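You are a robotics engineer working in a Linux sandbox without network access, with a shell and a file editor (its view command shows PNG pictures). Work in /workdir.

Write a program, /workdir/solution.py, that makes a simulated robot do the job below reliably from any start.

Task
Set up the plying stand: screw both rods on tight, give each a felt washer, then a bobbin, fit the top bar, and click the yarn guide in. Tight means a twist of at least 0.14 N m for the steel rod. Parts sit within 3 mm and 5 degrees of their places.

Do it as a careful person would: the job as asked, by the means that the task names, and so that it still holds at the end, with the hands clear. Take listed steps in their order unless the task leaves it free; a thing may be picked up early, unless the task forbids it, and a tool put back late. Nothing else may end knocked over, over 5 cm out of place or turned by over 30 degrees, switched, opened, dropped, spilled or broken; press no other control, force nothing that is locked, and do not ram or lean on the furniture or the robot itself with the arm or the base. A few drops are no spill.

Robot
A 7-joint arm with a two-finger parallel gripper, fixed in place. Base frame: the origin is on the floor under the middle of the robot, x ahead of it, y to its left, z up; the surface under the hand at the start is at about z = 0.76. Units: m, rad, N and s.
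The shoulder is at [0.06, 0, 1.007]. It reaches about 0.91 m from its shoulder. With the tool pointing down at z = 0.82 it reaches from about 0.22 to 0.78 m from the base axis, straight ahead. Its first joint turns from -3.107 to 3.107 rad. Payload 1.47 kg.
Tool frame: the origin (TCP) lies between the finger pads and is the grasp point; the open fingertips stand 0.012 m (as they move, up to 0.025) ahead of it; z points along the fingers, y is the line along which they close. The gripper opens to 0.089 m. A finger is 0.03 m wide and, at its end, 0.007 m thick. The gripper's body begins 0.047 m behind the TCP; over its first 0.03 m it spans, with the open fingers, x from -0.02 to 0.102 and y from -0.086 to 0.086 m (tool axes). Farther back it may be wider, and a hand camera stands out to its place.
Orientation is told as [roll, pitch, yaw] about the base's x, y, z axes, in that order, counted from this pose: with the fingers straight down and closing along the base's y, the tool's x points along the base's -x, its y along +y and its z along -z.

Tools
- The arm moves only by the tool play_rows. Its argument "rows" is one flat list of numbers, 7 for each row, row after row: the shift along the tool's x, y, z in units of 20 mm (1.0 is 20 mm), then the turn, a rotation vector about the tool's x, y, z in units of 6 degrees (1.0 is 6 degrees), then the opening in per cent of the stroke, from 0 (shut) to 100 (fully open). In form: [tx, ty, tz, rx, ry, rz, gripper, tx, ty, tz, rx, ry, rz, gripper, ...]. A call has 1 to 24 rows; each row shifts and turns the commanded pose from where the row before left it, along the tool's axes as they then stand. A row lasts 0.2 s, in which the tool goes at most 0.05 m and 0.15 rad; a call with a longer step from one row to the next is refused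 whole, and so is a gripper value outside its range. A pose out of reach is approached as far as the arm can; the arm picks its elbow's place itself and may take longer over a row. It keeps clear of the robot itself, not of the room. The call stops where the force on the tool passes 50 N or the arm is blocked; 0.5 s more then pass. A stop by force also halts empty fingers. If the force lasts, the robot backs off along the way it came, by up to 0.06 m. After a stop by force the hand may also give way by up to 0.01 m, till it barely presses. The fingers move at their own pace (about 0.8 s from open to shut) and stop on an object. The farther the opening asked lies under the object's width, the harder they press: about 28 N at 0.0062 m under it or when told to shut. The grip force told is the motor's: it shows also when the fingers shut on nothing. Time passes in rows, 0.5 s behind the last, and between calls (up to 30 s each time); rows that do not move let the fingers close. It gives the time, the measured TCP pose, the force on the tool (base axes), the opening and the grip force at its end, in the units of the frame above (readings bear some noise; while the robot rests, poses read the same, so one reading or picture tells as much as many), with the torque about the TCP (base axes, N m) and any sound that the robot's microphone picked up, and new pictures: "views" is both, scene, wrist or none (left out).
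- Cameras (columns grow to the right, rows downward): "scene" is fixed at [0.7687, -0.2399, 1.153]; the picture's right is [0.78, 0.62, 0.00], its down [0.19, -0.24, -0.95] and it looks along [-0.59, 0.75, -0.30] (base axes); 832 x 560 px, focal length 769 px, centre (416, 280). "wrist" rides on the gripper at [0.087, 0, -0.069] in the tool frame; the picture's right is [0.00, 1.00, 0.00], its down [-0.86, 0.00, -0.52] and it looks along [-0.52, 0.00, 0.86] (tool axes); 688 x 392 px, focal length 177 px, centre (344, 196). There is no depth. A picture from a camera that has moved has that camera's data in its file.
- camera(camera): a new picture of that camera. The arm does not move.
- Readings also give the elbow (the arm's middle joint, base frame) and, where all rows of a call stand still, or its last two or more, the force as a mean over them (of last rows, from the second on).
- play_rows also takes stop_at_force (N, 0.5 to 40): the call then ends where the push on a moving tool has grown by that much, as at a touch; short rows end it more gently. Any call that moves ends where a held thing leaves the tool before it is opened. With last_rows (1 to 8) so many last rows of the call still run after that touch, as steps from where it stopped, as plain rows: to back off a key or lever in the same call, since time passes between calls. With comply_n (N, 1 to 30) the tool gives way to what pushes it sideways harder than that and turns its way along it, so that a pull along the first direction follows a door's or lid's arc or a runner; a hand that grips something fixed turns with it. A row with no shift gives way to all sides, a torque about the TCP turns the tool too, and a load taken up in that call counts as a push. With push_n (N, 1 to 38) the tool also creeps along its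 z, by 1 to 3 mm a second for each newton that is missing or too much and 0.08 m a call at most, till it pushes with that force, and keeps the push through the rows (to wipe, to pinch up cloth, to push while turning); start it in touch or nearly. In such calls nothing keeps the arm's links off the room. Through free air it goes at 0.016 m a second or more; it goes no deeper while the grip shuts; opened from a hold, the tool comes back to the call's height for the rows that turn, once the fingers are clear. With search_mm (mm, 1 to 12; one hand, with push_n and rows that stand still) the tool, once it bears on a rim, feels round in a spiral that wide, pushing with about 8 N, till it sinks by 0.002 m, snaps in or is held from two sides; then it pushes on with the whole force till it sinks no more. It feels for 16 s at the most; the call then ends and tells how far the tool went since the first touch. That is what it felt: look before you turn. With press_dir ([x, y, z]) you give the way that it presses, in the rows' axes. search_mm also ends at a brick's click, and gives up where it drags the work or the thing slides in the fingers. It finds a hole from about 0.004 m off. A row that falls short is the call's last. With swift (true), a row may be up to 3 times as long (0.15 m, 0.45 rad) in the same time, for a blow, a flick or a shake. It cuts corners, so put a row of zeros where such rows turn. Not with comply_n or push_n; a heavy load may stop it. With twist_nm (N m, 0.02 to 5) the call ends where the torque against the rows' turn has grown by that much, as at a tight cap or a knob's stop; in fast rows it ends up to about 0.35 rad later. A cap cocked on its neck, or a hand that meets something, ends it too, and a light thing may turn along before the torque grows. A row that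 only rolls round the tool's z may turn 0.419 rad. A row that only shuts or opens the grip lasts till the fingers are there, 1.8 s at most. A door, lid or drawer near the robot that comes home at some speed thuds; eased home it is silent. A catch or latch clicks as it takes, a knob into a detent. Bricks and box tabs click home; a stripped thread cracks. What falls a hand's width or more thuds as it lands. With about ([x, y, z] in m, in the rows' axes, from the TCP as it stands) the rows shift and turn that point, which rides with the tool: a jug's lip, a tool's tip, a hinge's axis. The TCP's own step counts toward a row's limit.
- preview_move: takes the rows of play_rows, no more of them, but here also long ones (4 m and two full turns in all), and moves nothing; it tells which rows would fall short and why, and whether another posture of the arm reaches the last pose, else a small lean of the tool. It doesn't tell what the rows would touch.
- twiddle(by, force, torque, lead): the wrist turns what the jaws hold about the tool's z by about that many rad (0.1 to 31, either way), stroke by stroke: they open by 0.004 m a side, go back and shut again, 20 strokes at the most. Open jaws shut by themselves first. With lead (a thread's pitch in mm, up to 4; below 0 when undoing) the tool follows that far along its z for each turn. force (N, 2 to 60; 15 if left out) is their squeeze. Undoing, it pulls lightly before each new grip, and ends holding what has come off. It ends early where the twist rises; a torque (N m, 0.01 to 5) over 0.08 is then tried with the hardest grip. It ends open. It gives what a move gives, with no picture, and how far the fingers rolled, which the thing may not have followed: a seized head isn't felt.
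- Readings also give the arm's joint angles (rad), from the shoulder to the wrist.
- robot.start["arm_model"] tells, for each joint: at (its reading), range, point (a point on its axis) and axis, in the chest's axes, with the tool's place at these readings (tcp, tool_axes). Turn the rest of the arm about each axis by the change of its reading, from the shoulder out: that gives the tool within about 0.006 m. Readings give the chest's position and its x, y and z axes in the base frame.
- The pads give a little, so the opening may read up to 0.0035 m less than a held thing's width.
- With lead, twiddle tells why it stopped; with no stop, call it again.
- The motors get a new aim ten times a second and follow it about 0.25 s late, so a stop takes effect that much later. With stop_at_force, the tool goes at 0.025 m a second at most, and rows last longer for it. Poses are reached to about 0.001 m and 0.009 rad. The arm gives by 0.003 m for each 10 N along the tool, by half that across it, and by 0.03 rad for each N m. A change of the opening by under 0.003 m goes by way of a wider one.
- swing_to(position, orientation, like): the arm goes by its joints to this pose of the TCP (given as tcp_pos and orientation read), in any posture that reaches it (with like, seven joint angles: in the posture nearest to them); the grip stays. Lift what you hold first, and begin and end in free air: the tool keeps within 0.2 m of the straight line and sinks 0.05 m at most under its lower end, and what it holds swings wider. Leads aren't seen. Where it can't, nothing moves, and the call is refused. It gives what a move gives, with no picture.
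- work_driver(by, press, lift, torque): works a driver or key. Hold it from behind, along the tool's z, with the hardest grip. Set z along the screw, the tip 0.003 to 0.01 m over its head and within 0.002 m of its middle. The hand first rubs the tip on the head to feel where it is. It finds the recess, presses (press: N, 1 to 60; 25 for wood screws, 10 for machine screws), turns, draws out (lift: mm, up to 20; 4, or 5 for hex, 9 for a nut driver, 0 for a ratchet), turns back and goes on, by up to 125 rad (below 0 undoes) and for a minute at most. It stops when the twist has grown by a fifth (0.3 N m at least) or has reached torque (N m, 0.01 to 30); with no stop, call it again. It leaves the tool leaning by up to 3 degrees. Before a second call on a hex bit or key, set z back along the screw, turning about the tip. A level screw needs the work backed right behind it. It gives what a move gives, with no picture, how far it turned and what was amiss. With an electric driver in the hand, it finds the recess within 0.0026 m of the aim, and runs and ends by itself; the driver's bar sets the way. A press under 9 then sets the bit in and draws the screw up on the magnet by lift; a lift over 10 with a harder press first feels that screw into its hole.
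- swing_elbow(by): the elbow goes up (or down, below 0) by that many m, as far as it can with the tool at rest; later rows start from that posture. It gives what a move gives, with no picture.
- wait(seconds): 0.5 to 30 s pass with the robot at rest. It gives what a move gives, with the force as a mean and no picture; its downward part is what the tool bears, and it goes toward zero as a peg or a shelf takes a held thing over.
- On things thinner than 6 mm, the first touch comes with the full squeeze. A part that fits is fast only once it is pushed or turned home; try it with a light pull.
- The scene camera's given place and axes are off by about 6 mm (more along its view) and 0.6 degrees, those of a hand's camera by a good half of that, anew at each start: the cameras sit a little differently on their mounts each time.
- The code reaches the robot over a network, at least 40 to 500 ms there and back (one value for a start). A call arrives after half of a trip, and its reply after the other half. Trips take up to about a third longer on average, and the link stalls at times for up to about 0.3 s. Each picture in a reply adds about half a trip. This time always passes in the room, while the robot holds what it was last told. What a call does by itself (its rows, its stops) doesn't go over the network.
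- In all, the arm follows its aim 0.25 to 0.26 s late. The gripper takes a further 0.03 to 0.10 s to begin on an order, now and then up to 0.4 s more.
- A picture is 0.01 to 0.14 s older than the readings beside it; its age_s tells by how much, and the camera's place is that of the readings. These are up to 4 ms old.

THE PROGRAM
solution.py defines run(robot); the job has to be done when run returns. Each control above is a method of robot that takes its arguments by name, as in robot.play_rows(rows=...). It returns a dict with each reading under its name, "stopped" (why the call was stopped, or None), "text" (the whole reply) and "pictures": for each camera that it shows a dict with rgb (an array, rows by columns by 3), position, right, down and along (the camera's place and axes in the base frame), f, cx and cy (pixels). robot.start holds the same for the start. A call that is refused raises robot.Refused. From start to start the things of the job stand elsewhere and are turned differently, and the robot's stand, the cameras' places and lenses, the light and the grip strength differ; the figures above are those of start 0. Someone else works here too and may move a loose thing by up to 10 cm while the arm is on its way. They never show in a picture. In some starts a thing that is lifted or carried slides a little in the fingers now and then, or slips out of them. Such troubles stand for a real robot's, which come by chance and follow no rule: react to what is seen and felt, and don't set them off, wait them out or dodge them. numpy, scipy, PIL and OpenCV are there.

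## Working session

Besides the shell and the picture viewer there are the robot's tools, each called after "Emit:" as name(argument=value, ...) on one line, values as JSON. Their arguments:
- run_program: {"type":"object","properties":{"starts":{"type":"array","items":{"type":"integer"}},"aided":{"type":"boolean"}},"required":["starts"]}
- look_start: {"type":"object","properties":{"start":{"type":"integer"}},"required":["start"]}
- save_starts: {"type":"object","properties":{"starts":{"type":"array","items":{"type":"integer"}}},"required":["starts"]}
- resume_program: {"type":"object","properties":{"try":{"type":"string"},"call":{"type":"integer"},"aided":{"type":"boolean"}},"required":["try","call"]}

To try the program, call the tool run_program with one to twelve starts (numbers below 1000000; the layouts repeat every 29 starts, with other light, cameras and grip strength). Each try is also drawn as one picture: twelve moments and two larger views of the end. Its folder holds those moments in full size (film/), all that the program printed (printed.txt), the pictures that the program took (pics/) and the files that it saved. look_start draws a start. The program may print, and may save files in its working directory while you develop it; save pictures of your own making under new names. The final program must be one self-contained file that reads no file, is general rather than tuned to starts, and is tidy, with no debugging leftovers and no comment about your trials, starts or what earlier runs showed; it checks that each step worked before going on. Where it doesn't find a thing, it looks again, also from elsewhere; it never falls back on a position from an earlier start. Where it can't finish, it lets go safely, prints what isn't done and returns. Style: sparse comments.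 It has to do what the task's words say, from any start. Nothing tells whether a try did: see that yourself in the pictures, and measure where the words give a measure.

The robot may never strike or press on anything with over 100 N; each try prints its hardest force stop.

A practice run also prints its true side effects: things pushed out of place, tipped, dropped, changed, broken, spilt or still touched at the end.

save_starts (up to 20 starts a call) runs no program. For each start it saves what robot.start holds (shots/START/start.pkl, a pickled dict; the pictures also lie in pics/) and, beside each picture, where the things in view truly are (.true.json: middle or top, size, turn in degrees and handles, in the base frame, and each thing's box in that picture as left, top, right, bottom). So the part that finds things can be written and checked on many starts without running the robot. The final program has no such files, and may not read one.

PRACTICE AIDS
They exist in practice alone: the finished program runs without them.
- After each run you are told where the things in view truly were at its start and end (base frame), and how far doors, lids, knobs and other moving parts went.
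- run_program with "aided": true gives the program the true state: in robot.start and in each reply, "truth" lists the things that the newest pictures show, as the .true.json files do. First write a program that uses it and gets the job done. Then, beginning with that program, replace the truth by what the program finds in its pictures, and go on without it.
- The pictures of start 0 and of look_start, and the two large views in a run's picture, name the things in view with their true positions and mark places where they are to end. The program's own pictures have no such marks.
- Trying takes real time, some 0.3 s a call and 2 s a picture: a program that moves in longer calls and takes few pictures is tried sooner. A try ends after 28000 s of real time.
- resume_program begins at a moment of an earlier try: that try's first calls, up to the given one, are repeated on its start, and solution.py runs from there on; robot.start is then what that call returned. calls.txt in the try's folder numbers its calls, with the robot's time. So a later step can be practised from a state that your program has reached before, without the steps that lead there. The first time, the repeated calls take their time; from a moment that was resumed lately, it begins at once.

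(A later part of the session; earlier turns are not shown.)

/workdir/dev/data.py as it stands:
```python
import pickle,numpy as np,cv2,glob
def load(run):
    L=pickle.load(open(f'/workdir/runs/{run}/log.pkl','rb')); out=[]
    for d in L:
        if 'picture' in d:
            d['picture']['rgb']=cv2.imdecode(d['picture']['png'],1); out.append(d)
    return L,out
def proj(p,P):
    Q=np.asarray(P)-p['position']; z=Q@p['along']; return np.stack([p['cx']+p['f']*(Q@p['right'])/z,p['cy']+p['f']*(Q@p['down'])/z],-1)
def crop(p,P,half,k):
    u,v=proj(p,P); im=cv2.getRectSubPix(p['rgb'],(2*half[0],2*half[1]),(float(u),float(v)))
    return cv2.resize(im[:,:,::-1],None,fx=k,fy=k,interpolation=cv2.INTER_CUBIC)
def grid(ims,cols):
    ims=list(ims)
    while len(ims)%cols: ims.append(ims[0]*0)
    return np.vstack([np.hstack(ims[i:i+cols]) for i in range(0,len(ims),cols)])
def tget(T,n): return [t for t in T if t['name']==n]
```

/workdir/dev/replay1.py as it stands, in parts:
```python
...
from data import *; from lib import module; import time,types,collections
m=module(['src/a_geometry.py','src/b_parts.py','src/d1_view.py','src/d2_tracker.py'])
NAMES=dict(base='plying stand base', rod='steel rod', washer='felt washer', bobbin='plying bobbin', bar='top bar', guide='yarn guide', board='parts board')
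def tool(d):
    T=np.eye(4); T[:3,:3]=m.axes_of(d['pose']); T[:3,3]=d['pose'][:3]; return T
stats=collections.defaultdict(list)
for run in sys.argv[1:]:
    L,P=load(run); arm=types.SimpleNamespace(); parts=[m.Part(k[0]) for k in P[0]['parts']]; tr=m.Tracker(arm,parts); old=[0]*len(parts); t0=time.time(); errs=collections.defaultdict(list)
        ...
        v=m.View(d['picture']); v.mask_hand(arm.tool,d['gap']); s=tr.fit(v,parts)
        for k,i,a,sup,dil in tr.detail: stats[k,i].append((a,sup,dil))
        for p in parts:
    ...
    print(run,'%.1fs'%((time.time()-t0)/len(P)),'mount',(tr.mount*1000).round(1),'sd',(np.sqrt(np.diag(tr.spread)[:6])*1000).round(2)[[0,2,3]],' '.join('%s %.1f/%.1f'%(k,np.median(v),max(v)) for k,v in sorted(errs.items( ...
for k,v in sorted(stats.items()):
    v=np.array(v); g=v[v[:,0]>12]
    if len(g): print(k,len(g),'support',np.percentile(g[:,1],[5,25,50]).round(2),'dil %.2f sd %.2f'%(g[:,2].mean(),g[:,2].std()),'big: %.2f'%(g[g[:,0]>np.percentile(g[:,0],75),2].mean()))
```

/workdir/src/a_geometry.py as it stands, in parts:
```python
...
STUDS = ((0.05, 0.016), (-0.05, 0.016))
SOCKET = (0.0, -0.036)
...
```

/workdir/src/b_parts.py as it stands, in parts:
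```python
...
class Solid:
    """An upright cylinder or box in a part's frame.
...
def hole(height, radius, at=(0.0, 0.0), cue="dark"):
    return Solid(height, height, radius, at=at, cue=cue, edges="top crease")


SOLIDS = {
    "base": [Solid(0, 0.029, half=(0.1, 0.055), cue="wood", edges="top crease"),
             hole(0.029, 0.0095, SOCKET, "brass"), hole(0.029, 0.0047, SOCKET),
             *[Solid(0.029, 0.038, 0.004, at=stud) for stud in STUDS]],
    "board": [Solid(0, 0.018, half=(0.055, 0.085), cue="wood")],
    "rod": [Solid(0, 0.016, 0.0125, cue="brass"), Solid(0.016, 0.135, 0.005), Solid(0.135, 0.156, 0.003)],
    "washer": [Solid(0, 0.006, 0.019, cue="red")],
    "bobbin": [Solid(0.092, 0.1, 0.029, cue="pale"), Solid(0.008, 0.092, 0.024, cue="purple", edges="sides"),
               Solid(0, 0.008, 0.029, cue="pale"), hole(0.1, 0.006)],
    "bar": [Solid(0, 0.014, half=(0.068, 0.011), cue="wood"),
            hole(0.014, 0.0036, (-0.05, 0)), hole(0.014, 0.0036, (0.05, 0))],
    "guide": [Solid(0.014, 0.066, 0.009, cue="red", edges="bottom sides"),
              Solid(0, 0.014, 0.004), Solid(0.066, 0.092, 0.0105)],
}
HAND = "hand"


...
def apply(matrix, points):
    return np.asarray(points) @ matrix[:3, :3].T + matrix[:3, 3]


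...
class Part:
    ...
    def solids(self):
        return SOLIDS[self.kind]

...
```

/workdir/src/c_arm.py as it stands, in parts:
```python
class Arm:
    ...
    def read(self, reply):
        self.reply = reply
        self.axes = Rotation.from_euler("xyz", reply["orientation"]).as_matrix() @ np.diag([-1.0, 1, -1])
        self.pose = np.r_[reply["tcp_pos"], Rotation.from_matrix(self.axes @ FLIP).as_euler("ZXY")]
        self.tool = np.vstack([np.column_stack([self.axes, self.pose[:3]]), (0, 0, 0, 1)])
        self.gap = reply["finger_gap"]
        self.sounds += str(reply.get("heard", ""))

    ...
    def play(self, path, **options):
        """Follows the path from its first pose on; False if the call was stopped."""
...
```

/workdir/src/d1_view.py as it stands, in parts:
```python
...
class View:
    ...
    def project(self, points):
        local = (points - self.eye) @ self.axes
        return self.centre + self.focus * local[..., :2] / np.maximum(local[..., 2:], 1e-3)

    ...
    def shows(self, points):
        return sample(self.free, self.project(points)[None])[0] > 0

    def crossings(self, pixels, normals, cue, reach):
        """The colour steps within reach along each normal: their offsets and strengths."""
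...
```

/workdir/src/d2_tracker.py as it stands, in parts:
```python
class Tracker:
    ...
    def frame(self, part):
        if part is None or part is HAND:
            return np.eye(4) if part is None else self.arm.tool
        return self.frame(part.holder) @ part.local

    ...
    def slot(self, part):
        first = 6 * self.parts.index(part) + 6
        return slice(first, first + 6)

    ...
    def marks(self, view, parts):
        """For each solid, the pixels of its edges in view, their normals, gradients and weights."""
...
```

```bash
cd /workdir && python3 - <<'E'
s=open('dev/replay1.py').read()
s=s.replace("        for k,i,a,sup,dil in tr.detail:","        if HOOK: HOOK(run,d,v,tr,parts)\n        for k,i,a,sup,dil in tr.detail:")
s=s.replace("stats=collections.defaultdict(list)\nfor run in sys.argv[1:]:","stats=collections.defaultdict(list)\ndef play(run,HOOK=None):")
s=s.replace("for k,v in sorted(stats.items()):\n    v=np.array(v); g=v[v[:,0]>12]\n    if len(g): print(k,len(g),'support',np.percentile(g[:,1],[5,25,50]).round(2),'dil %.2f sd %.2f'%(g[:,2].mean(),g[:,2].std()),'big: %.2f'%(g[g[:,0]>np.percentile(g[:,0],75),2].mean()))","""def report():
  for k,v in sorted(stats.items()):
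    v=np.array(v); g=v[v[:,0]>12]
    if len(g): print(k,len(g),'support',np.percentile(g[:,1],[5,25,50]).round(2),'dil %.2f sd %.2f'%(g[:,2].mean(),g[:,2].std()))
def overlay(v,tr,parts,P,half,k):
    u=v.project(np.array(P)); u=np.round(u); im=cv2.getRectSubPix(v.image.clip(0,255).astype(np.uint8),(2*half+1,2*half+1),(float(u[0]),float(u[1])))
    im=cv2.resize(im[:,:,::-1],None,fx=k,fy=k,interpolation=cv2.INTER_CUBIC)
    for mk in tr.marks(v,parts):
        for q in mk[2]: cv2.circle(im,tuple(np.round((q-u+half+.5)*k-.5).astype(int).tolist()),1,(0,255,0),-1)
    return im
if __name__=='__main__':
    for run in sys.argv[1:]: play(run)
    report()""")
open('dev/replay1.py','w').write(s)
E
cat > /tmp/g.py <<'E'
import sys; sys.path[:0]=['/workdir/dev']
from replay1 import *
C=collections.defaultdict(list)
def hook(run,d,v,tr,parts):
    for p in parts:
        for name,kind,loc,half in (('foot','rod',(0,0,.008),22),('washer','washer',(0,0,.003),44),('socket','base',(*m.SOCKET,.029),22),('flange','bobbin',(0,0,.1),66),('bar','bar',(.055,0,.014),33),('corner','base',(.095,-.05,.025),33)):
            if p.kind==kind:
                P=m.apply(tr.frame(p),loc)
                if v.shows(P[None])[0] and np.abs(v.project(P)-(344,196)).max()<130 and not (kind=='rod' and 'fit_rod' not in d['stack']): C[name].append((np.linalg.norm(P-v.eye),overlay(v,tr,parts,P,half,264/(2*half+1))[:264,:264]))
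play('013_start8',hook); play('013_start14',hook)
ims=[]
for k,c in C.items():
    c.sort(key=lambda x:x[0]); ims+=[cv2.resize(c[i][1],(264,264)) for i in (0,1,2,3,5)]
cv2.imwrite('/workdir/v/g.png',grid(ims,5))
E
python3 /tmp/g.py > /dev/null
```

```text
(no output)
```

View /workdir/v/g.png

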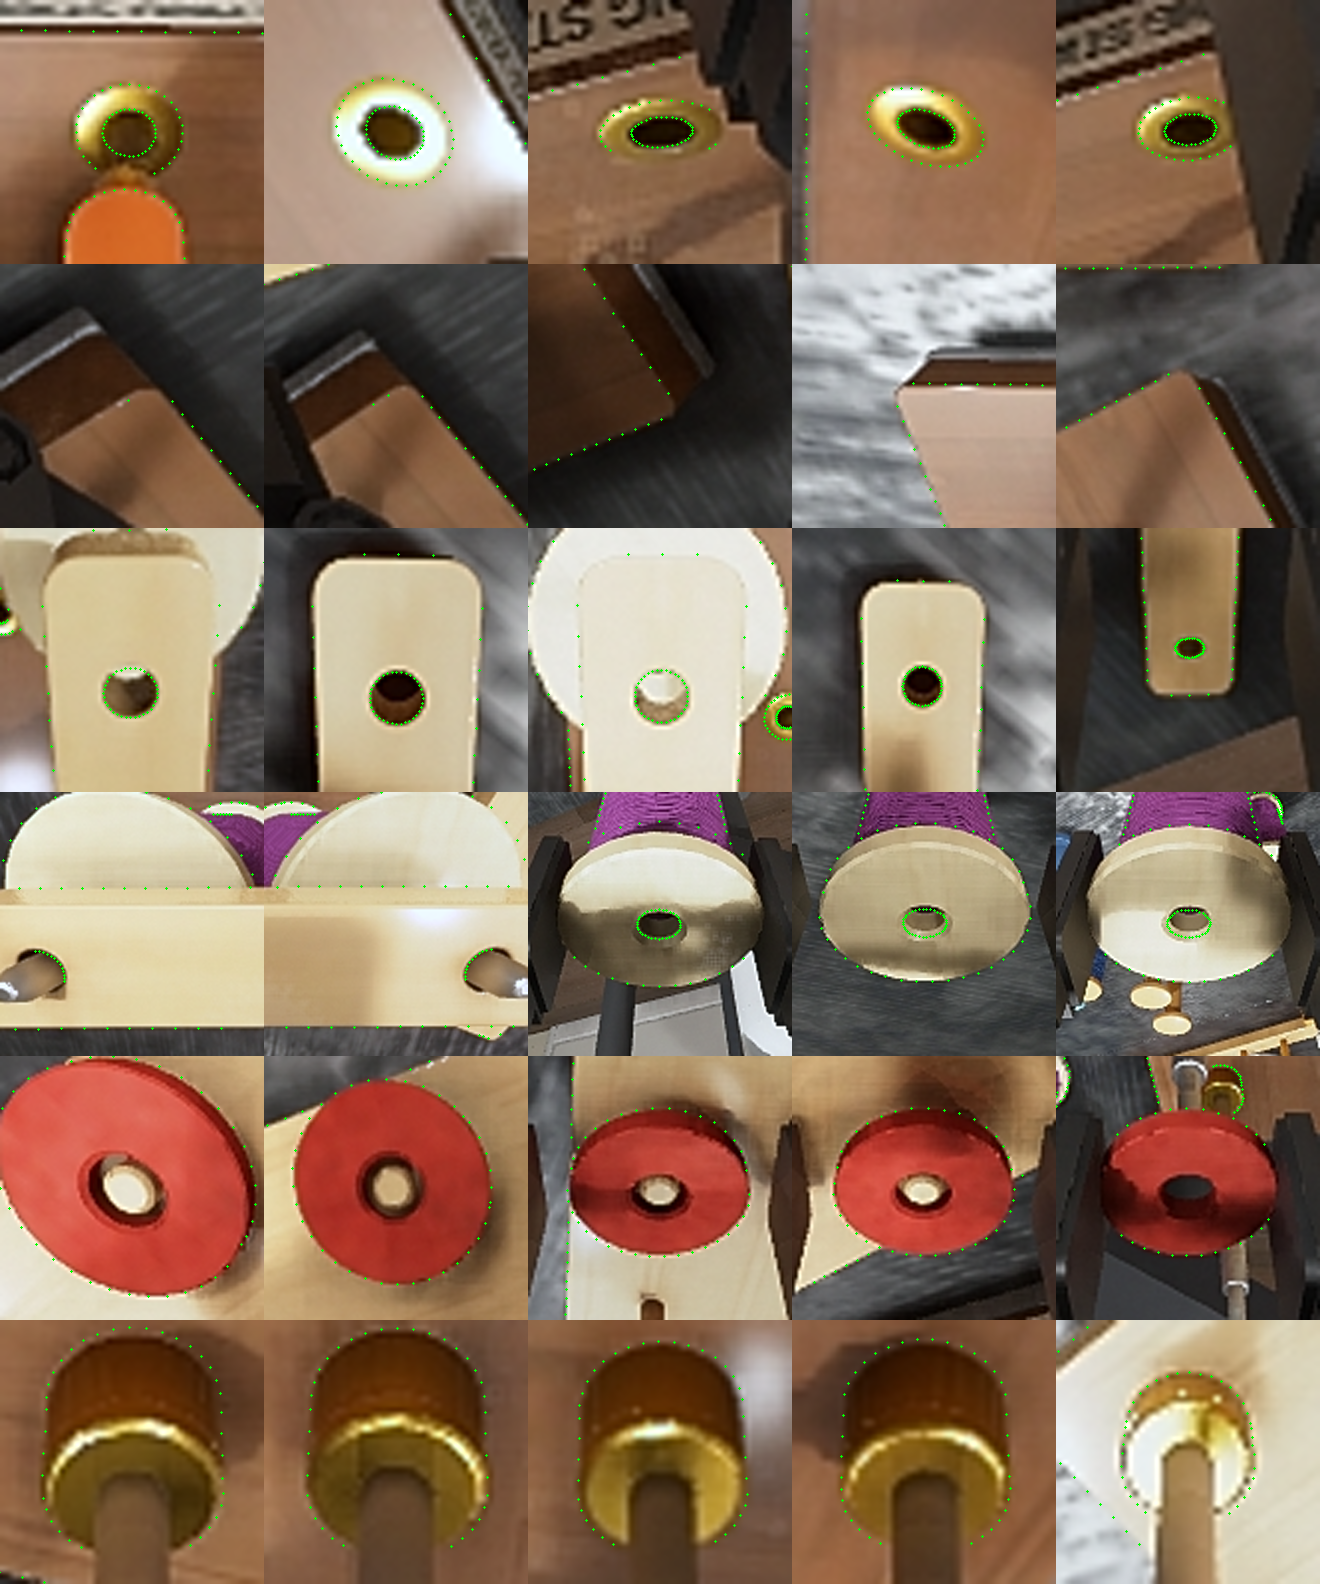

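```bash
cd /workdir && python3 - <<'E'
p='src/b_parts.py'; s=open(p).read()
s=s.replace('''"rod": [Solid(0, 0.016, 0.0125, cue="brass"), Solid''','''"rod": [Solid(0, 0.016, 0.0125, cue="dull", edges="bottom sides"), hole(0.016, 0.012, cue="brass"),
            Solid''')
s=s.replace(''', hole(0.1, 0.006)],''','],').replace('hole(','disc(')
open(p,'w').write(s)
p='src/d1_view.py'; s=open(p).read()
s=s.replace('''    "red":''','''    "dull": [(0, 0, -1)],
    "red":''')
open(p,'w').write(s)
E
cat > dev/calib.py <<'E'
import sys; sys.path[:0]=['/workdir/dev']
from replay1 import *
C=collections.defaultdict(list)
def hook(run,d,v,tr,parts):
    if d['n']<10: return
    allS=[s for ss in m.SOLIDS.values() for s in ss]; keep=[s.edges for s in allS]
    for e in ('top','crease','bottom','sides'):
        for s,k in zip(allS,keep): s.edges=e if e in k else ''
        for p,s,px,n,g,w in tr.marks(v,parts):
            off,st=v.crossings(px,n,s.cue,2.5); t=st*np.exp(-.5*(off/1.5)**2); o=off[np.arange(len(px)),t.argmax(1)]; t=t.max(1)
            sl=tr.slot(p); gl=g[:,sl][:,:3]@p.local[:3,:3]/1000   # px per mm along part axes
            ok=(t>.4)&(np.linalg.norm(px-(344,196),axis=1)<200)
            if ok.sum()>=4: C[p.kind,p.solids.index(s),e].append((np.median(o[ok]),np.linalg.norm(gl[ok,:2],axis=1).mean(),gl[ok,2].mean(),ok.mean()))
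    for s,k in zip(allS,keep): s.edges=k
for r in sys.argv[1:]: play(r,hook)
for k,c in sorted(C.items()):
    c=np.array(c); X=np.c_[c[:,1],c[:,2]] if k[2]!='sides' else c[:,1:2]; w=np.ones(len(c))
    for i in range(5):
        b=np.linalg.lstsq(X*w[:,None],c[:,0]*w,rcond=None)[0]; r=c[:,0]-X@b; w=1/np.sqrt(1+(r/.3)**2)
    X2=np.c_[X,np.ones(len(c))]; b2=np.linalg.lstsq(X2*w[:,None],c[:,0]*w,rcond=None)[0]
    print(k,len(c),'found %.2f'%c[:,3].mean(),'dr,dz',b.round(2),'with px',b2.round(2),'res %.2f'%(1.48*np.median(abs(r))))
E
OMP_NUM_THREADS=1 python3 dev/calib.py 013_start{8,0,13,14,18,25,2,27} | cut -c1-250
```

```text
013_start8 0.3s mount [-0.7 -0.6 -3.8  1.   1.5  5.3] sd [0.06 0.04 0.19] bar 0.8/0.9 barH 0.4/0.4 base 0.9/1.3 board 0.8/1.1 bobbin 1.2/1.8 bobbinH 0.8/0.9 guide 0.7/0.9 guideH 0.5/0.5 rod 1.1/2.0 rodH 0.9/1.0 washer 0.8/1.4 washerH 0.5/0.5
013_start0 0.3s mount [ 3.3 -3.4 -1.4 -0.9 -3.7 -0.9] sd [0.06 0.04 0.19] bar 0.7/0.9 barH 0.2/0.2 base 0.6/1.3 board 0.5/1.1 bobbin 0.4/1.6 bobbinH 0.3/0.4 guide 0.4/0.6 guideH 0.7/0.7 rod 0.7/1.3 rodH 0.3/0.4 washer 0.7/1.1 washerH 1.5/1.6
013_start13 0.3s mount [ 1.7 -1.  -2.2  1.9 -2.7 -0.2] sd [0.06 0.04 0.19] bar 0.6/0.7 barH 0.2/0.2 base 0.7/1.2 board 1.0/1.8 bobbin 0.6/1.1 bobbinH 1.0/1.2 guide 0.8/1.5 guideH 0.7/0.7 rod 0.6/1.5 rodH 0.4/0.4 washer 1.0/1.9 washerH 1.4/1.4
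013_start14 0.2s mount [ 0.9 -0.5  5.8 -2.5  2.5 -6.5] sd [0.06 0.04 0.21] bar 0.8/1.0 barH 0.5/0.5 base 0.7/1.0 board 0.5/0.6 bobbin 0.7/1.6 bobbinH 0.5/0.7 guide 0.6/1.0 guideH 0.8/0.8 rod 0.5/1.1 rodH 0.9/0.9 washer 0.6/1.7 washerH 1.2/1.4
013_start18 0.2s mount [-1.7  2.4 -0.1  1.6  8.7  0.7] sd [0.06 0.04 0.2 ] bar 0.8/1.0 barH 0.5/0.5 base 0.4/1.0 board 0.8/1.4 bobbin 0.7/1.4 bobbinH 0.3/0.6 guide 0.9/1.4 guideH 0.2/0.2 rod 0.6/1.2 rodH 0.5/0.5 washer 0.4/1.2 washerH 2.3/2.9
013_start25 0.3s mount [-0.5  0.1  0.9  3.9  4.   2.2] sd [0.06 0.04 0.21] bar 0.3/1.0 barH 0.2/0.2 base 0.7/1.1 board 0.9/1.1 bobbin 0.5/1.3 bobbinH 1.3/1.4 guide 0.3/0.6 guideH 0.4/0.4 rod 0.8/1.8 rodH 0.4/0.4 washer 0.7/1.7 washerH 1.3/1.7
013_start2 0.3s mount [-1.   0.8 -6.  -0.5 -4.7  1.3] sd [0.07 0.05 0.22] bar 0.9/1.0 barH 0.6/0.6 base 0.7/1.3 board 0.8/1.1 bobbin 0.8/1.8 bobbinH 0.8/1.3 guide 0.9/1.0 guideH 0.4/0.4 rod 0.6/1.3 rodH 0.6/0.8 washer 0.8/1.3 washerH 2.2/3.1
013_start27 0.3s mount [ 1.   2.7  3.2 -5.1  3.9 -3.3] sd [0.06 0.04 0.18] bar 1.4/1.7 barH 1.2/1.2 base 1.3/1.5 board 1.2/2.2 bobbin 1.1/2.2 bobbinH 0.9/1.0 guide 1.2/2.1 guideH 1.2/3.2 rod 1.2/2.5 rodH 0.6/0.8 washer 1.5/2.1 washerH 1.1/1.5
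('bar', 0, 'bottom') 79 found 0.82 dr,dz [0.11 0.08] with px [-0.06  0.15  0.16] res 0.28
('bar', 0, 'top') 91 found 0.81 dr,dz [0.14 0.57] with px [-0.08  0.1   0.36] res 0.29
('bar', 1, 'crease') 33 found 0.98 dr,dz [0.02 0.06] with px [ 0.23 -0.13 -0.36] res 0.19
('bar', 1, 'top') 34 found 0.97 dr,dz [ 0.02 -0.45] with px [ 0.42 -0.06 -0.68] res 0.30
('bar', 2, 'crease') 37 found 0.95 dr,dz [0.12 0.17] with px [ 0.35 -0.02 -0.4 ] res 0.20
('bar', 2, 'top') 36 found 0.98 dr,dz [ 0.18 -0.77] with px [ 0.47 -0.36 -0.56] res 0.29
('base', 0, 'crease') 136 found 0.64 dr,dz [0.47 0.46] with px [0.22 0.46 0.24] res 0.40
('base', 0, 'top') 178 found 0.86 dr,dz [ 0.07 -0.28] with px [-0.21 -0.32  0.23] res 0.15
('base', 1, 'crease') 120 found 0.91 dr,dz [-0.25 -0.43] with px [-0.43 -0.41  0.16] res 0.44
('base', 1, 'top') 112 found 0.87 dr,dz [-0.11 -0.12] with px [-0.33 -0.11  0.2 ] res 0.27
('base', 2, 'crease') 95 found 1.00 dr,dz [-0.18 -0.39] with px [-0.01 -0.41 -0.15] res 0.18
('base', 2, 'top') 100 found 0.98 dr,dz [ 0.38 -0.3 ] with px [ 0.69 -0.24 -0.3 ] res 0.27
('board', 0, 'bottom') 120 found 0.95 dr,dz [0.36 0.13] with px [0.16 0.28 0.18] res 0.24
('board', 0, 'top') 159 found 0.88 dr,dz [ 0.49 -0.04] with px [ 0.3  -0.47  0.36] res 0.28
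('bobbin', 0, 'bottom') 174 found 0.93 dr,dz [-0.25  0.24] with px [-0.28  0.27  0.05] res 0.23
('bobbin', 0, 'sides') 53 found 1.00 dr,dz [-0.06] with px [-0.21  0.19] res 0.16
('bobbin', 0, 'top') 155 found 0.90 dr,dz [-0.15 -0.45] with px [-0.19 -0.47  0.05] res 0.26
('bobbin', 1, 'sides') 223 found 0.87 dr,dz [0.3] with px [ 0.42 -0.12] res 0.30
('bobbin', 2, 'bottom') 267 found 0.86 dr,dz [-0.32  0.29] with px [-0.09  0.24 -0.19] res 0.24
('bobbin', 2, 'sides') 57 found 1.00 dr,dz [-0.07] with px [-0.18  0.1 ] res 0.15
('bobbin', 2, 'top') 134 found 0.94 dr,dz [ 0.17 -1.24] with px [-0.1  -1.32  0.23] res 0.18
('guide', 0, 'bottom') 150 found 0.94 dr,dz [-0.02  1.02] with px [ 0.17  0.46 -0.39] res 0.32
('guide', 0, 'sides') 144 found 1.00 dr,dz [-0.19] with px [ 0.01 -0.27] res 0.30
('rod', 0, 'bottom') 172 found 0.92 dr,dz [-0.51  0.51] with px [-0.52  0.51  0.01] res 0.23
('rod', 0, 'sides') 85 found 0.93 dr,dz [-0.04] with px [-0.28  0.25] res 0.31
('rod', 1, 'crease') 126 found 0.92 dr,dz [ 0.34 -0.69] with px [ 0.01 -0.8   0.25] res 0.18
('rod', 1, 'top') 112 found 0.92 dr,dz [ 0.1  -0.78] with px [ 0.01 -0.73  0.06] res 0.22
('washer', 0, 'bottom') 219 found 0.96 dr,dz [-0.49  0.29] with px [-0.24  0.18 -0.3 ] res 0.42
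('washer', 0, 'top') 205 found 0.98 dr,dz [-0.3  -0.57] with px [-0.11 -0.48 -0.23] res 0.35
```

```bash
cd /workdir && python3 - <<'E'
p='src/b_parts.py'; s=open(p).read()
a=s.index('SOLIDS = {'); b=s.index('HAND = ')
s=s[:a]+'''SOLIDS = {
    "base": [Solid(0, 0.029, half=(0.1, 0.055), cue="wood", edges="top crease"),
             disc(0.029, 0.0093, SOCKET, "brass"), disc(0.029, 0.0048, SOCKET),
             *[Solid(0.029, 0.038, 0.004, at=stud) for stud in STUDS]],
    "board": [Solid(0, 0.018, half=(0.0553, 0.0853), cue="wood")],
    "rod": [Solid(0.0007, 0.0155, 0.0122, cue="dull", edges="bottom sides"), disc(0.0153, 0.0122, cue="brass"),
            Solid(0.016, 0.135, 0.005), Solid(0.135, 0.156, 0.003)],
    "washer": [Solid(0.0005, 0.0055, 0.0187, cue="red")],
    "bobbin": [Solid(0.0925, 0.0995, 0.0288, cue="pale"), Solid(0.008, 0.092, 0.0244, cue="purple", edges="sides"),
               Solid(0.0005, 0.0072, 0.0288, cue="pale")],
    "bar": [Solid(0, 0.014, half=(0.068, 0.011), cue="wood"),
            disc(0.014, 0.0037, (-0.05, 0)), disc(0.014, 0.0037, (0.05, 0))],
    "guide": [Solid(0.015, 0.066, 0.009, cue="red", edges="bottom sides"),
              Solid(0, 0.014, 0.004), Solid(0.066, 0.092, 0.0105)],
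}
'''+s[b:]
open(p,'w').write(s)
E
cat > /tmp/c2.py <<'E'
import sys; sys.path[:0]=['/workdir/dev']
from replay1 import *
import io,contextlib
for r in sys.argv[1:]:
    E=collections.defaultdict(list); X=[];Y=[]
    def hook(run,d,v,tr,parts):
        if d['n']<10: return
        for p in parts:
            c=m.apply(tr.frame(p),(0,0,dict(base=.019,board=.015).get(p.kind,p.height/2))); ts=tget(d['truth'],NAMES[p.kind])
            if ts and np.linalg.norm(c-tr.arm.tool[:3,3])<.2:
                e=min((c-t['centre'] for t in ts),key=np.linalg.norm)
                if np.linalg.norm(e)<.005:
                    if p.holder is m.HAND: E[p.kind].append(tr.arm.tool[:3,:3].T@e*1000)
                    else: E['all'].append(e*1000)
        for p,s,px,n,g,w in tr.marks(v,parts):
            off,st=v.crossings(px,n,s.cue,2.5); t=st*np.exp(-.5*(off/1.5)**2); o=off[np.arange(len(px)),t.argmax(1)]; ok=t.max(1)>.5
            q=(px-v.centre)/177; rr=np.sum(q*q,1); rad_=np.sum(q*n,1)
            X.append(np.c_[rad_,rad_*rr,n,np.ones(len(n))][ok]); Y.append(o[ok])
    with contextlib.redirect_stdout(io.StringIO()): play(r,hook)
    X=np.vstack(X);Y=np.concatenate(Y); b=np.linalg.lstsq(X,Y,rcond=None)[0]
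    print(r,'lens',b.round(2),'all',np.mean(E['all'],0).round(1),np.std(E['all'],0).round(1),' '.join('%s%s'%(k,np.mean(v,0).round(1)) for k,v in E.items() if k!='all'))
E
OMP_NUM_THREADS=1 python3 /tmp/c2.py 013_start{8,0,13,14,18,25,2,27} | tr -s ' '
```

```text
013_start8 lens [ 0.09 -0.06 0. -0.01 0.07] all [ 0.5 -0.6 -0.2] [0.3 0.5 0.2] rod[-0. -0.7 0.4] washer[0.6 0.1 1.1] bobbin[0.3 0.5 0.7] bar[-0.2 -0.4 -0.5] guide[-0.1 -0.5 0.2]
013_start0 lens [ 0. 0. 0.02 -0.01 -0.03] all [-0. 0.1 -0.1] [0.4 0.5 0.2] rod[ 0.1 -0.2 0.7] washer[-0.5 -0.1 -0.3] bobbin[ 0.1 -0.2 0.5] bar[-0.2 0.1 0.3] guide[-0.5 0. -0.3]
013_start13 lens [ 0.06 -0.03 0.02 -0. -0.06] all [-0.4 -0.1 -0. ] [0.5 0.5 0.2] rod[ 0.2 -0.2 0.2] washer[-0.5 0.6 0.7] bobbin[-0.4 0.5 0.2] bar[-0.1 0.2 -0. ] guide[0.9 0.3 0.1]
013_start14 lens [ 0.06 -0.02 -0. 0.02 0.04] all [-0.1 -0.3 -0.1] [0.5 0.4 0.1] rod[ 0.3 -0.7 -0.5] washer[-0.1 0.1 0. ] bobbin[ 0.2 0.3 -0.3] bar[-0.5 0.1 0.4] guide[0.2 0.8 0. ]
013_start18 lens [ 0.05 -0.03 0.01 -0. -0.03] all [ 0.3 -0.1 -0. ] [0.4 0.5 0.1] rod[-0.3 0.3 0.4] washer[-1.7 0.2 2.1] bobbin[-0.1 -0. 0.3] bar[-0.6 0.3 1.3] guide[ 0.3 -0.2 -0.5]
013_start25 lens [ 0.15 -0.05 0. 0.02 0.02] all [-0.1 -0.5 -0. ] [0.4 0.4 0.1] rod[-0.4 -0.1 0.6] washer[-0.3 -0.1 0.2] bobbin[-0.9 0.1 0. ] bar[0. 0.1 0. ] guide[0.6 0.3 0.3]
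013_start2 lens [ 0.15 -0.07 0. 0.02 -0.02] all [ 0.5 -0. -0.1] [0.4 0.5 0.1] rod[-0.4 -0.4 0.8] washer[-0.9 0. 1.4] bobbin[0.3 0.2 0.1] bar[-0.6 0.1 1. ] guide[-0.5 0.3 0.8]
013_start27 lens [-0.06 -0.01 0.03 -0.02 -0.03] all [ 1.1 -0.5 0. ] [0.4 0.4 0.2] rod[-0.3 0.4 1. ] washer[-0.2 0.6 1.2] bobbin[0.4 0.7 0.8] bar[0.8 0.9 1.1] guide[-0.7 -0.8 0.4]
```

```bash
cd /workdir && ls -la . src dev && cat dev/build.sh && cat src/a_geometry.py
```

```text
.:
total 120
drwxr-xr-x 11 agent agent  4096 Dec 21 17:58 .
drwxr-xr-x 22 root  root   4096 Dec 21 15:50 ..
drwxr-xr-x  2 agent agent  4096 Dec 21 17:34 __pycache__
-rw-r--r--  1 agent agent   342 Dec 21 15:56 crop.py
drwxr-xr-x  2 agent agent  4096 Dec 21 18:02 dev
-rw-r--r--  1 agent agent   473 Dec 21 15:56 mont.py
drwxr-xr-x  3 agent agent  4096 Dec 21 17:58 old
drwxr-xr-x  2 agent agent  4096 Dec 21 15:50 pics
drwxr-xr-x 40 agent agent  4096 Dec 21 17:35 runs
drwxr-xr-x 31 agent agent  4096 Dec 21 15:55 shots
-rw-r--r--  1 agent agent 39037 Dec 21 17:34 solution.py
drwxr-xr-x  2 agent agent  4096 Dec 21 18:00 src
drwxr-xr-x  3 agent agent  4096 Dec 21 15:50 start0
-rw-r--r--  1 agent agent   761 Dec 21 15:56 summ.py
-rw-r--r--  1 agent agent 23867 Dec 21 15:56 summ.txt
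drwxr-xr-x  2 agent agent  4096 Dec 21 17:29 v

dev:
total 128
drwxr-xr-x  2 agent agent 4096 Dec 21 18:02 .
drwxr-xr-x 11 agent agent 4096 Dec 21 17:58 ..
-rw-r--r--  1 agent agent  626 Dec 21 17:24 basemoves.py
-rwxr-xr-x  1 agent agent  397 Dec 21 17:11 build.sh
-rw-r--r--  1 agent agent 1365 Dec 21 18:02 calib.py
-rw-r--r--  1 agent agent  826 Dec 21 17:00 data.py
-rw-r--r--  1 agent agent 1073 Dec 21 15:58 e1.py
-rw-r--r--  1 agent agent 1690 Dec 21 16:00 e2.py
-rw-r--r--  1 agent agent 1601 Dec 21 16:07 e3.py
-rw-r--r--  1 agent agent 1331 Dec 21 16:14 e4.py
-rw-r--r--  1 agent agent 1282 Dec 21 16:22 e5.py
-rw-r--r--  1 agent agent 3006 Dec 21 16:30 e6.py
-rw-r--r--  1 agent agent 1452 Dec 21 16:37 e7.py
-rw-r--r--  1 agent agent 3427 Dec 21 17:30 fake.py
-rw-r--r--  1 agent agent 2662 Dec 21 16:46 feas.py
-rw-r--r--  1 agent agent 1685 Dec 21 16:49 feas2.py
-rw-r--r--  1 agent agent 2618 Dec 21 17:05 hook.py
-rwxr-xr-x  1 agent agent  102 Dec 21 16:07 last.sh
-rw-r--r--  1 agent agent 1643 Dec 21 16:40 lay.py
-rw-r--r--  1 agent agent  352 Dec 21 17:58 lib.py
-rw-r--r--  1 agent agent 2279 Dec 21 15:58 m0.py
-rw-r--r--  1 agent agent 3874 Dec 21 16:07 m1.py
-rw-r--r--  1 agent agent 3459 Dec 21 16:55 m2.py
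-rw-r--r--  1 agent agent 1005 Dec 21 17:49 moves.py
-rw-r--r--  1 agent agent 1237 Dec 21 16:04 rect.py
-rw-r--r--  1 agent agent 3912 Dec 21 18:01 replay1.py
-rw-r--r--  1 agent agent 1234 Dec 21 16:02 sil.py
-rw-r--r--  1 agent agent 1033 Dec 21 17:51 tight.py
-rw-r--r--  1 agent agent  742 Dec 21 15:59 tile.py
-rw-r--r--  1 agent agent  498 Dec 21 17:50 tr.py
-rw-r--r--  1 agent agent  987 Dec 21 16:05 truth.py
-rw-r--r--  1 agent agent 4086 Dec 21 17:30 truthscene.py

src:
total 68
drwxr-xr-x  2 agent agent  4096 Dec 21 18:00 .
drwxr-xr-x 11 agent agent  4096 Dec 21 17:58 ..
-rw-r--r--  1 agent agent  8194 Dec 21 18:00 a_geometry.py
-rw-r--r--  1 agent agent  5053 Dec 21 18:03 b_parts.py
-rw-r--r--  1 agent agent  2775 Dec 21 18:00 c_arm.py
-rw-r--r--  1 agent agent  4839 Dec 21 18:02 d1_view.py
-rw-r--r--  1 agent agent  7772 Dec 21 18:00 d2_tracker.py
-rw-r--r--  1 agent agent 19526 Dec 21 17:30 e_job.py
#!/bin/sh
cd /workdir
case "$1" in
 truth) cat src/a_geometry.py src/b_parts.py src/c_arm.py dev/truthscene.py src/e_job.py dev/hook.py > solution.py;;
 spy) cat src/a_geometry.py src/b_parts.py src/c_arm.py src/d_*.py src/e_job.py dev/hook.py > solution.py;;
 final) cat src/a_geometry.py src/b_parts.py src/c_arm.py src/d_*.py src/e_job.py > solution.py;;
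esac
python3 -m py_compile solution.py
"""Set up the plying stand: rods, felt washers, bobbins, top bar and yarn guide."""
from dataclasses import dataclass

import cv2
import numpy as np
from scipy import linalg, ndimage
from scipy.spatial.transform import Rotation

rad = np.radians
UP = np.array([0.0, 0.0, 1.0])
FLIP = np.diag([1.0, -1.0, -1.0])
SHOULDER = np.array([0.06, 0.0])

TABLE = 0.76
BASE_TOP = 0.789
BOARD_TOP = 0.778
FOOT_TOP = 0.805
ROD_SHOULDER = 0.924
ROD_TOP = 0.945
STUDS = ((0.05, 0.016), (-0.05, 0.016))
SOCKET = (0.0, -0.036)


class Trouble(Exception):
    """A step did not go as planned."""


def wrap(angle):
    return (angle + np.pi) % (2 * np.pi) - np.pi


def spin(angle):
    c, s = np.cos(angle), np.sin(angle)
    return np.array([[c, -s], [s, c]])


def bearing(points):
    points = np.asarray(points)
    return np.arctan2(points[..., 1] - SHOULDER[1], points[..., 0] - SHOULDER[0])


def lookout(side, radius=0.47, height=1.1, tilt=-0.35):
    """A pose high over the table, at this bearing, from which the hand camera sees the work."""
    return np.r_[SHOULDER + radius * np.array([np.cos(side), np.sin(side)]), height, side, 0, tilt]


# A pose is [x, y, z, heading, roll, tilt] of the TCP. The heading points to the camera's
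# side of the hand, and a positive tilt leans the hand back to that side.
def axes_of(poses):
    angles = np.asarray(poses)[..., 3:]
    return Rotation.from_euler("ZXY", angles.reshape(-1, 3)).as_matrix().reshape(*angles.shape, 3) @ FLIP


def pose_for(point, grip, heading, tilt=0.0, roll=0.0):
    """The poses that put the tool-frame point grip at point."""
    angles = np.stack(np.broadcast_arrays(heading, roll, tilt), -1).astype(float)
    poses = np.concatenate([np.zeros_like(angles), angles], -1)
    poses[..., :3] = point - axes_of(poses) @ grip
    return poses


def swivel(poses):
    """The heading as the wrist has it: counted from straight away from the robot."""
    return wrap(poses[..., 3] - bearing(poses))


def raised(poses, height):
    return poses + np.r_[0, 0, height, 0, 0, 0]


def between(keys, step=0.04, turn=0.12):
    """Poses along the key poses, swinging round the robot so that the wrist stays in range."""
    keys = np.array(keys, float)
    side = np.unwrap(bearing(keys))
    polar = np.column_stack([side, np.linalg.norm(keys[:, :2] - SHOULDER, axis=1), keys[:, 2],
                             wrap(keys[:, 3] - side), keys[:, 4:]])
    path = [polar[:1]]
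    for a, b in zip(polar, polar[1:]):
        d = b - a
        length = np.linalg.norm([d[0] * max(a[1], b[1]), d[1], d[2]])
        count = int(np.ceil(max(length / step, np.linalg.norm([d[0] + d[3], d[4], d[5]]) / turn)))
        path.append(np.linspace(a, b, count + 1)[1:])
    side, radius, z, heading, roll, tilt = np.vstack(path).T
    return np.column_stack([SHOULDER[0] + radius * np.cos(side), SHOULDER[1] + radius * np.sin(side),
                            z, side + heading, roll, tilt])


class Kinematics:
    """How comfortably the arm reaches poses with its elbow up."""

    FREE = [0, 1, 3, 4, 5, 6]

    def __init__(self, start):
        model = start["arm_model"]
        chest = np.array(start["chest position"])
        self.at, self.axis = np.array(model["at"]), np.array(model["axis"])
        self.point, self.tcp = np.array(model["point"]) + chest, np.array(model["tcp"]) + chest
        self.tool = np.array(model["tool_axes"]).T

    def forward(self, q):
        turn, shift = np.tile(np.eye(3), (len(q), 1, 1)), np.zeros((len(q), 3))
        axes, points = [], []
        for j in range(7):
            axes.append(turn @ self.axis[j])
            points.append(turn @ self.point[j] + shift)
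            joint = Rotation.from_rotvec(axes[j] * (q[:, j:j + 1] - self.at[j])).as_matrix()
            turn, shift = joint @ turn, np.einsum("nij,nj->ni", joint, shift - points[j]) + points[j]
        tcp = turn @ self.tcp + shift
        jacobian = np.stack([np.hstack([np.cross(a, tcp - p), a]) for a, p in zip(axes, points)], -1)
        return tcp, turn @ self.tool, jacobian

    def solve(self, poses):
        side, axes = bearing(poses), axes_of(poses)
        q = np.tile([0.0, 0.4, 0.0, 1.5, 0.0, 1.3, 0.0], (len(poses), 1))
        q[:, 0], q[:, 6] = side, wrap(side - poses[:, 3])
        for _ in range(14):
            tcp, tool, jacobian = self.forward(q)
            error = np.hstack([poses[:, :3] - tcp,
                               Rotation.from_matrix(axes @ tool.transpose(0, 2, 1)).as_rotvec()])
            j = jacobian[:, :, self.FREE]
            jt = j.transpose(0, 2, 1)
            step = np.linalg.solve(jt @ j + 1e-4 * np.eye(6), jt @ error[..., None])[..., 0]
            q[:, self.FREE] += step / np.maximum(1, np.abs(step).max(1, keepdims=True) / 0.5)
        return q, np.linalg.norm(error, axis=1) < 0.002

    def room(self, poses):
        """Joint travel left before a stretched elbow, a straight wrist or a limit (rad)."""
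        q, solved = self.solve(poses.reshape(-1, 6))
        left = np.min([q[:, 3] - 0.42, 2.95 - q[:, 3], 2.6 - np.abs(q[:, 4]), q[:, 5] - 0.15,
                       2.9 - q[:, 5], 2.95 - np.abs(q[:, 6])], axis=0)
        return np.where(solved, left, -1.0).reshape(poses.shape[:-1])


def fingertip(gap):
    return np.interp(gap, [0.022, 0.038, 0.058, 0.089], [0.025, 0.024, 0.0212, 0.012])


def prism(outline, half_width):
    """Points on the sides of an extruded polygon, as (across, along the extrusion, z)."""
    corners = np.array(outline, float)
    edge = np.vstack([np.linspace(a, b, int(np.linalg.norm(b - a) / 9) + 2)[1:]
                      for a, b in zip(corners, np.roll(corners, -1, 0))])
    layers = np.linspace(-half_width, half_width, 2 * int(half_width / 9) + 3)
    return np.array([(u, v, z) for u, z in edge for v in layers]) / 1000


def hand_pieces(gap):
    """The surfaces of the fingers, body, plug, camera and wrist in the tool frame."""
    half, tip = 500 * gap, 1000 * fingertip(gap)
    finger = prism([(half, tip), (half + 7, tip), (half + 14, tip - 25), (half + 22, tip - 45),
                    (51 + 0.78 * half, -38 - 0.6 * half), (50, -90), (half, tip - 45)], 15)[:, [1, 0, 2]]
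    ring = np.linspace(0, 2 * np.pi, 24, endpoint=False)
    wrist = [np.column_stack([r * np.cos(ring), r * np.sin(ring), 0 * ring + z])
             for r, z in ((0.045, -0.15), (0.05, -0.175), (0.08, -0.2), (0.125, -0.25))]
    return [finger, finger * [1, -1, 1],
            prism([(-22, -47), (22, -47), (36, -145), (-36, -145)], 50),
            prism([(-33, -80), (-55, -80), (-55, -120), (-33, -120)], 16),
            prism([(75, -83), (96, -66), (107, -85), (86, -101), (36, -130), (36, -118)], 14),
            *wrist]


def hand_points(gap):
    return np.vstack(hand_pieces(gap))


def block(centre, top, radius=0.0, half=(0.0, 0.0), yaw=0.0):
    """An obstacle: a rounded rectangle that stands on the table."""
    return [centre[0], centre[1], yaw, half[0], half[1], radius, top]


def clearance(poses, points, blocks, enough=0.04):
    """The least distance from the tool-frame points to the obstacles, for each pose."""
    flat = poses.reshape(-1, 6)
    cloud = (points @ axes_of(flat).transpose(0, 2, 1) + flat[:, None, :3]).astype(np.float32)
    least = np.full(cloud.shape[:2], enough, np.float32)
    for x, y, yaw, half_x, half_y, radius, top in blocks:
        span = np.hypot(half_x, half_y) + radius + enough
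        near = (cloud[..., 2] < top + enough) & (np.abs(cloud[..., 0] - x) < span)
        p = cloud[near]
        local = np.abs((p[:, :2] - (x, y)) @ spin(yaw)) - (half_x, half_y)
        aside = np.linalg.norm(np.maximum(local, 0), axis=1) + np.minimum(local.max(1), 0) - radius
        above = p[:, 2] - top
        distance = np.where((aside > 0) & (above > 0), np.hypot(aside, above), np.maximum(aside, above))
        least[near] = np.minimum(least[near], distance)
    return least.min(1).reshape(poses.shape[:-1])


def pad_point(tilt, gap, depth):
    """The point between the pads that leaves their lowest corner depth below it."""
    x = np.clip(0.02 * np.sin(tilt), -0.006, 0.006)
    return np.array([x, 0, fingertip(gap) - (depth - (0.015 - abs(x)) * abs(np.sin(tilt))) / np.cos(tilt)])
```

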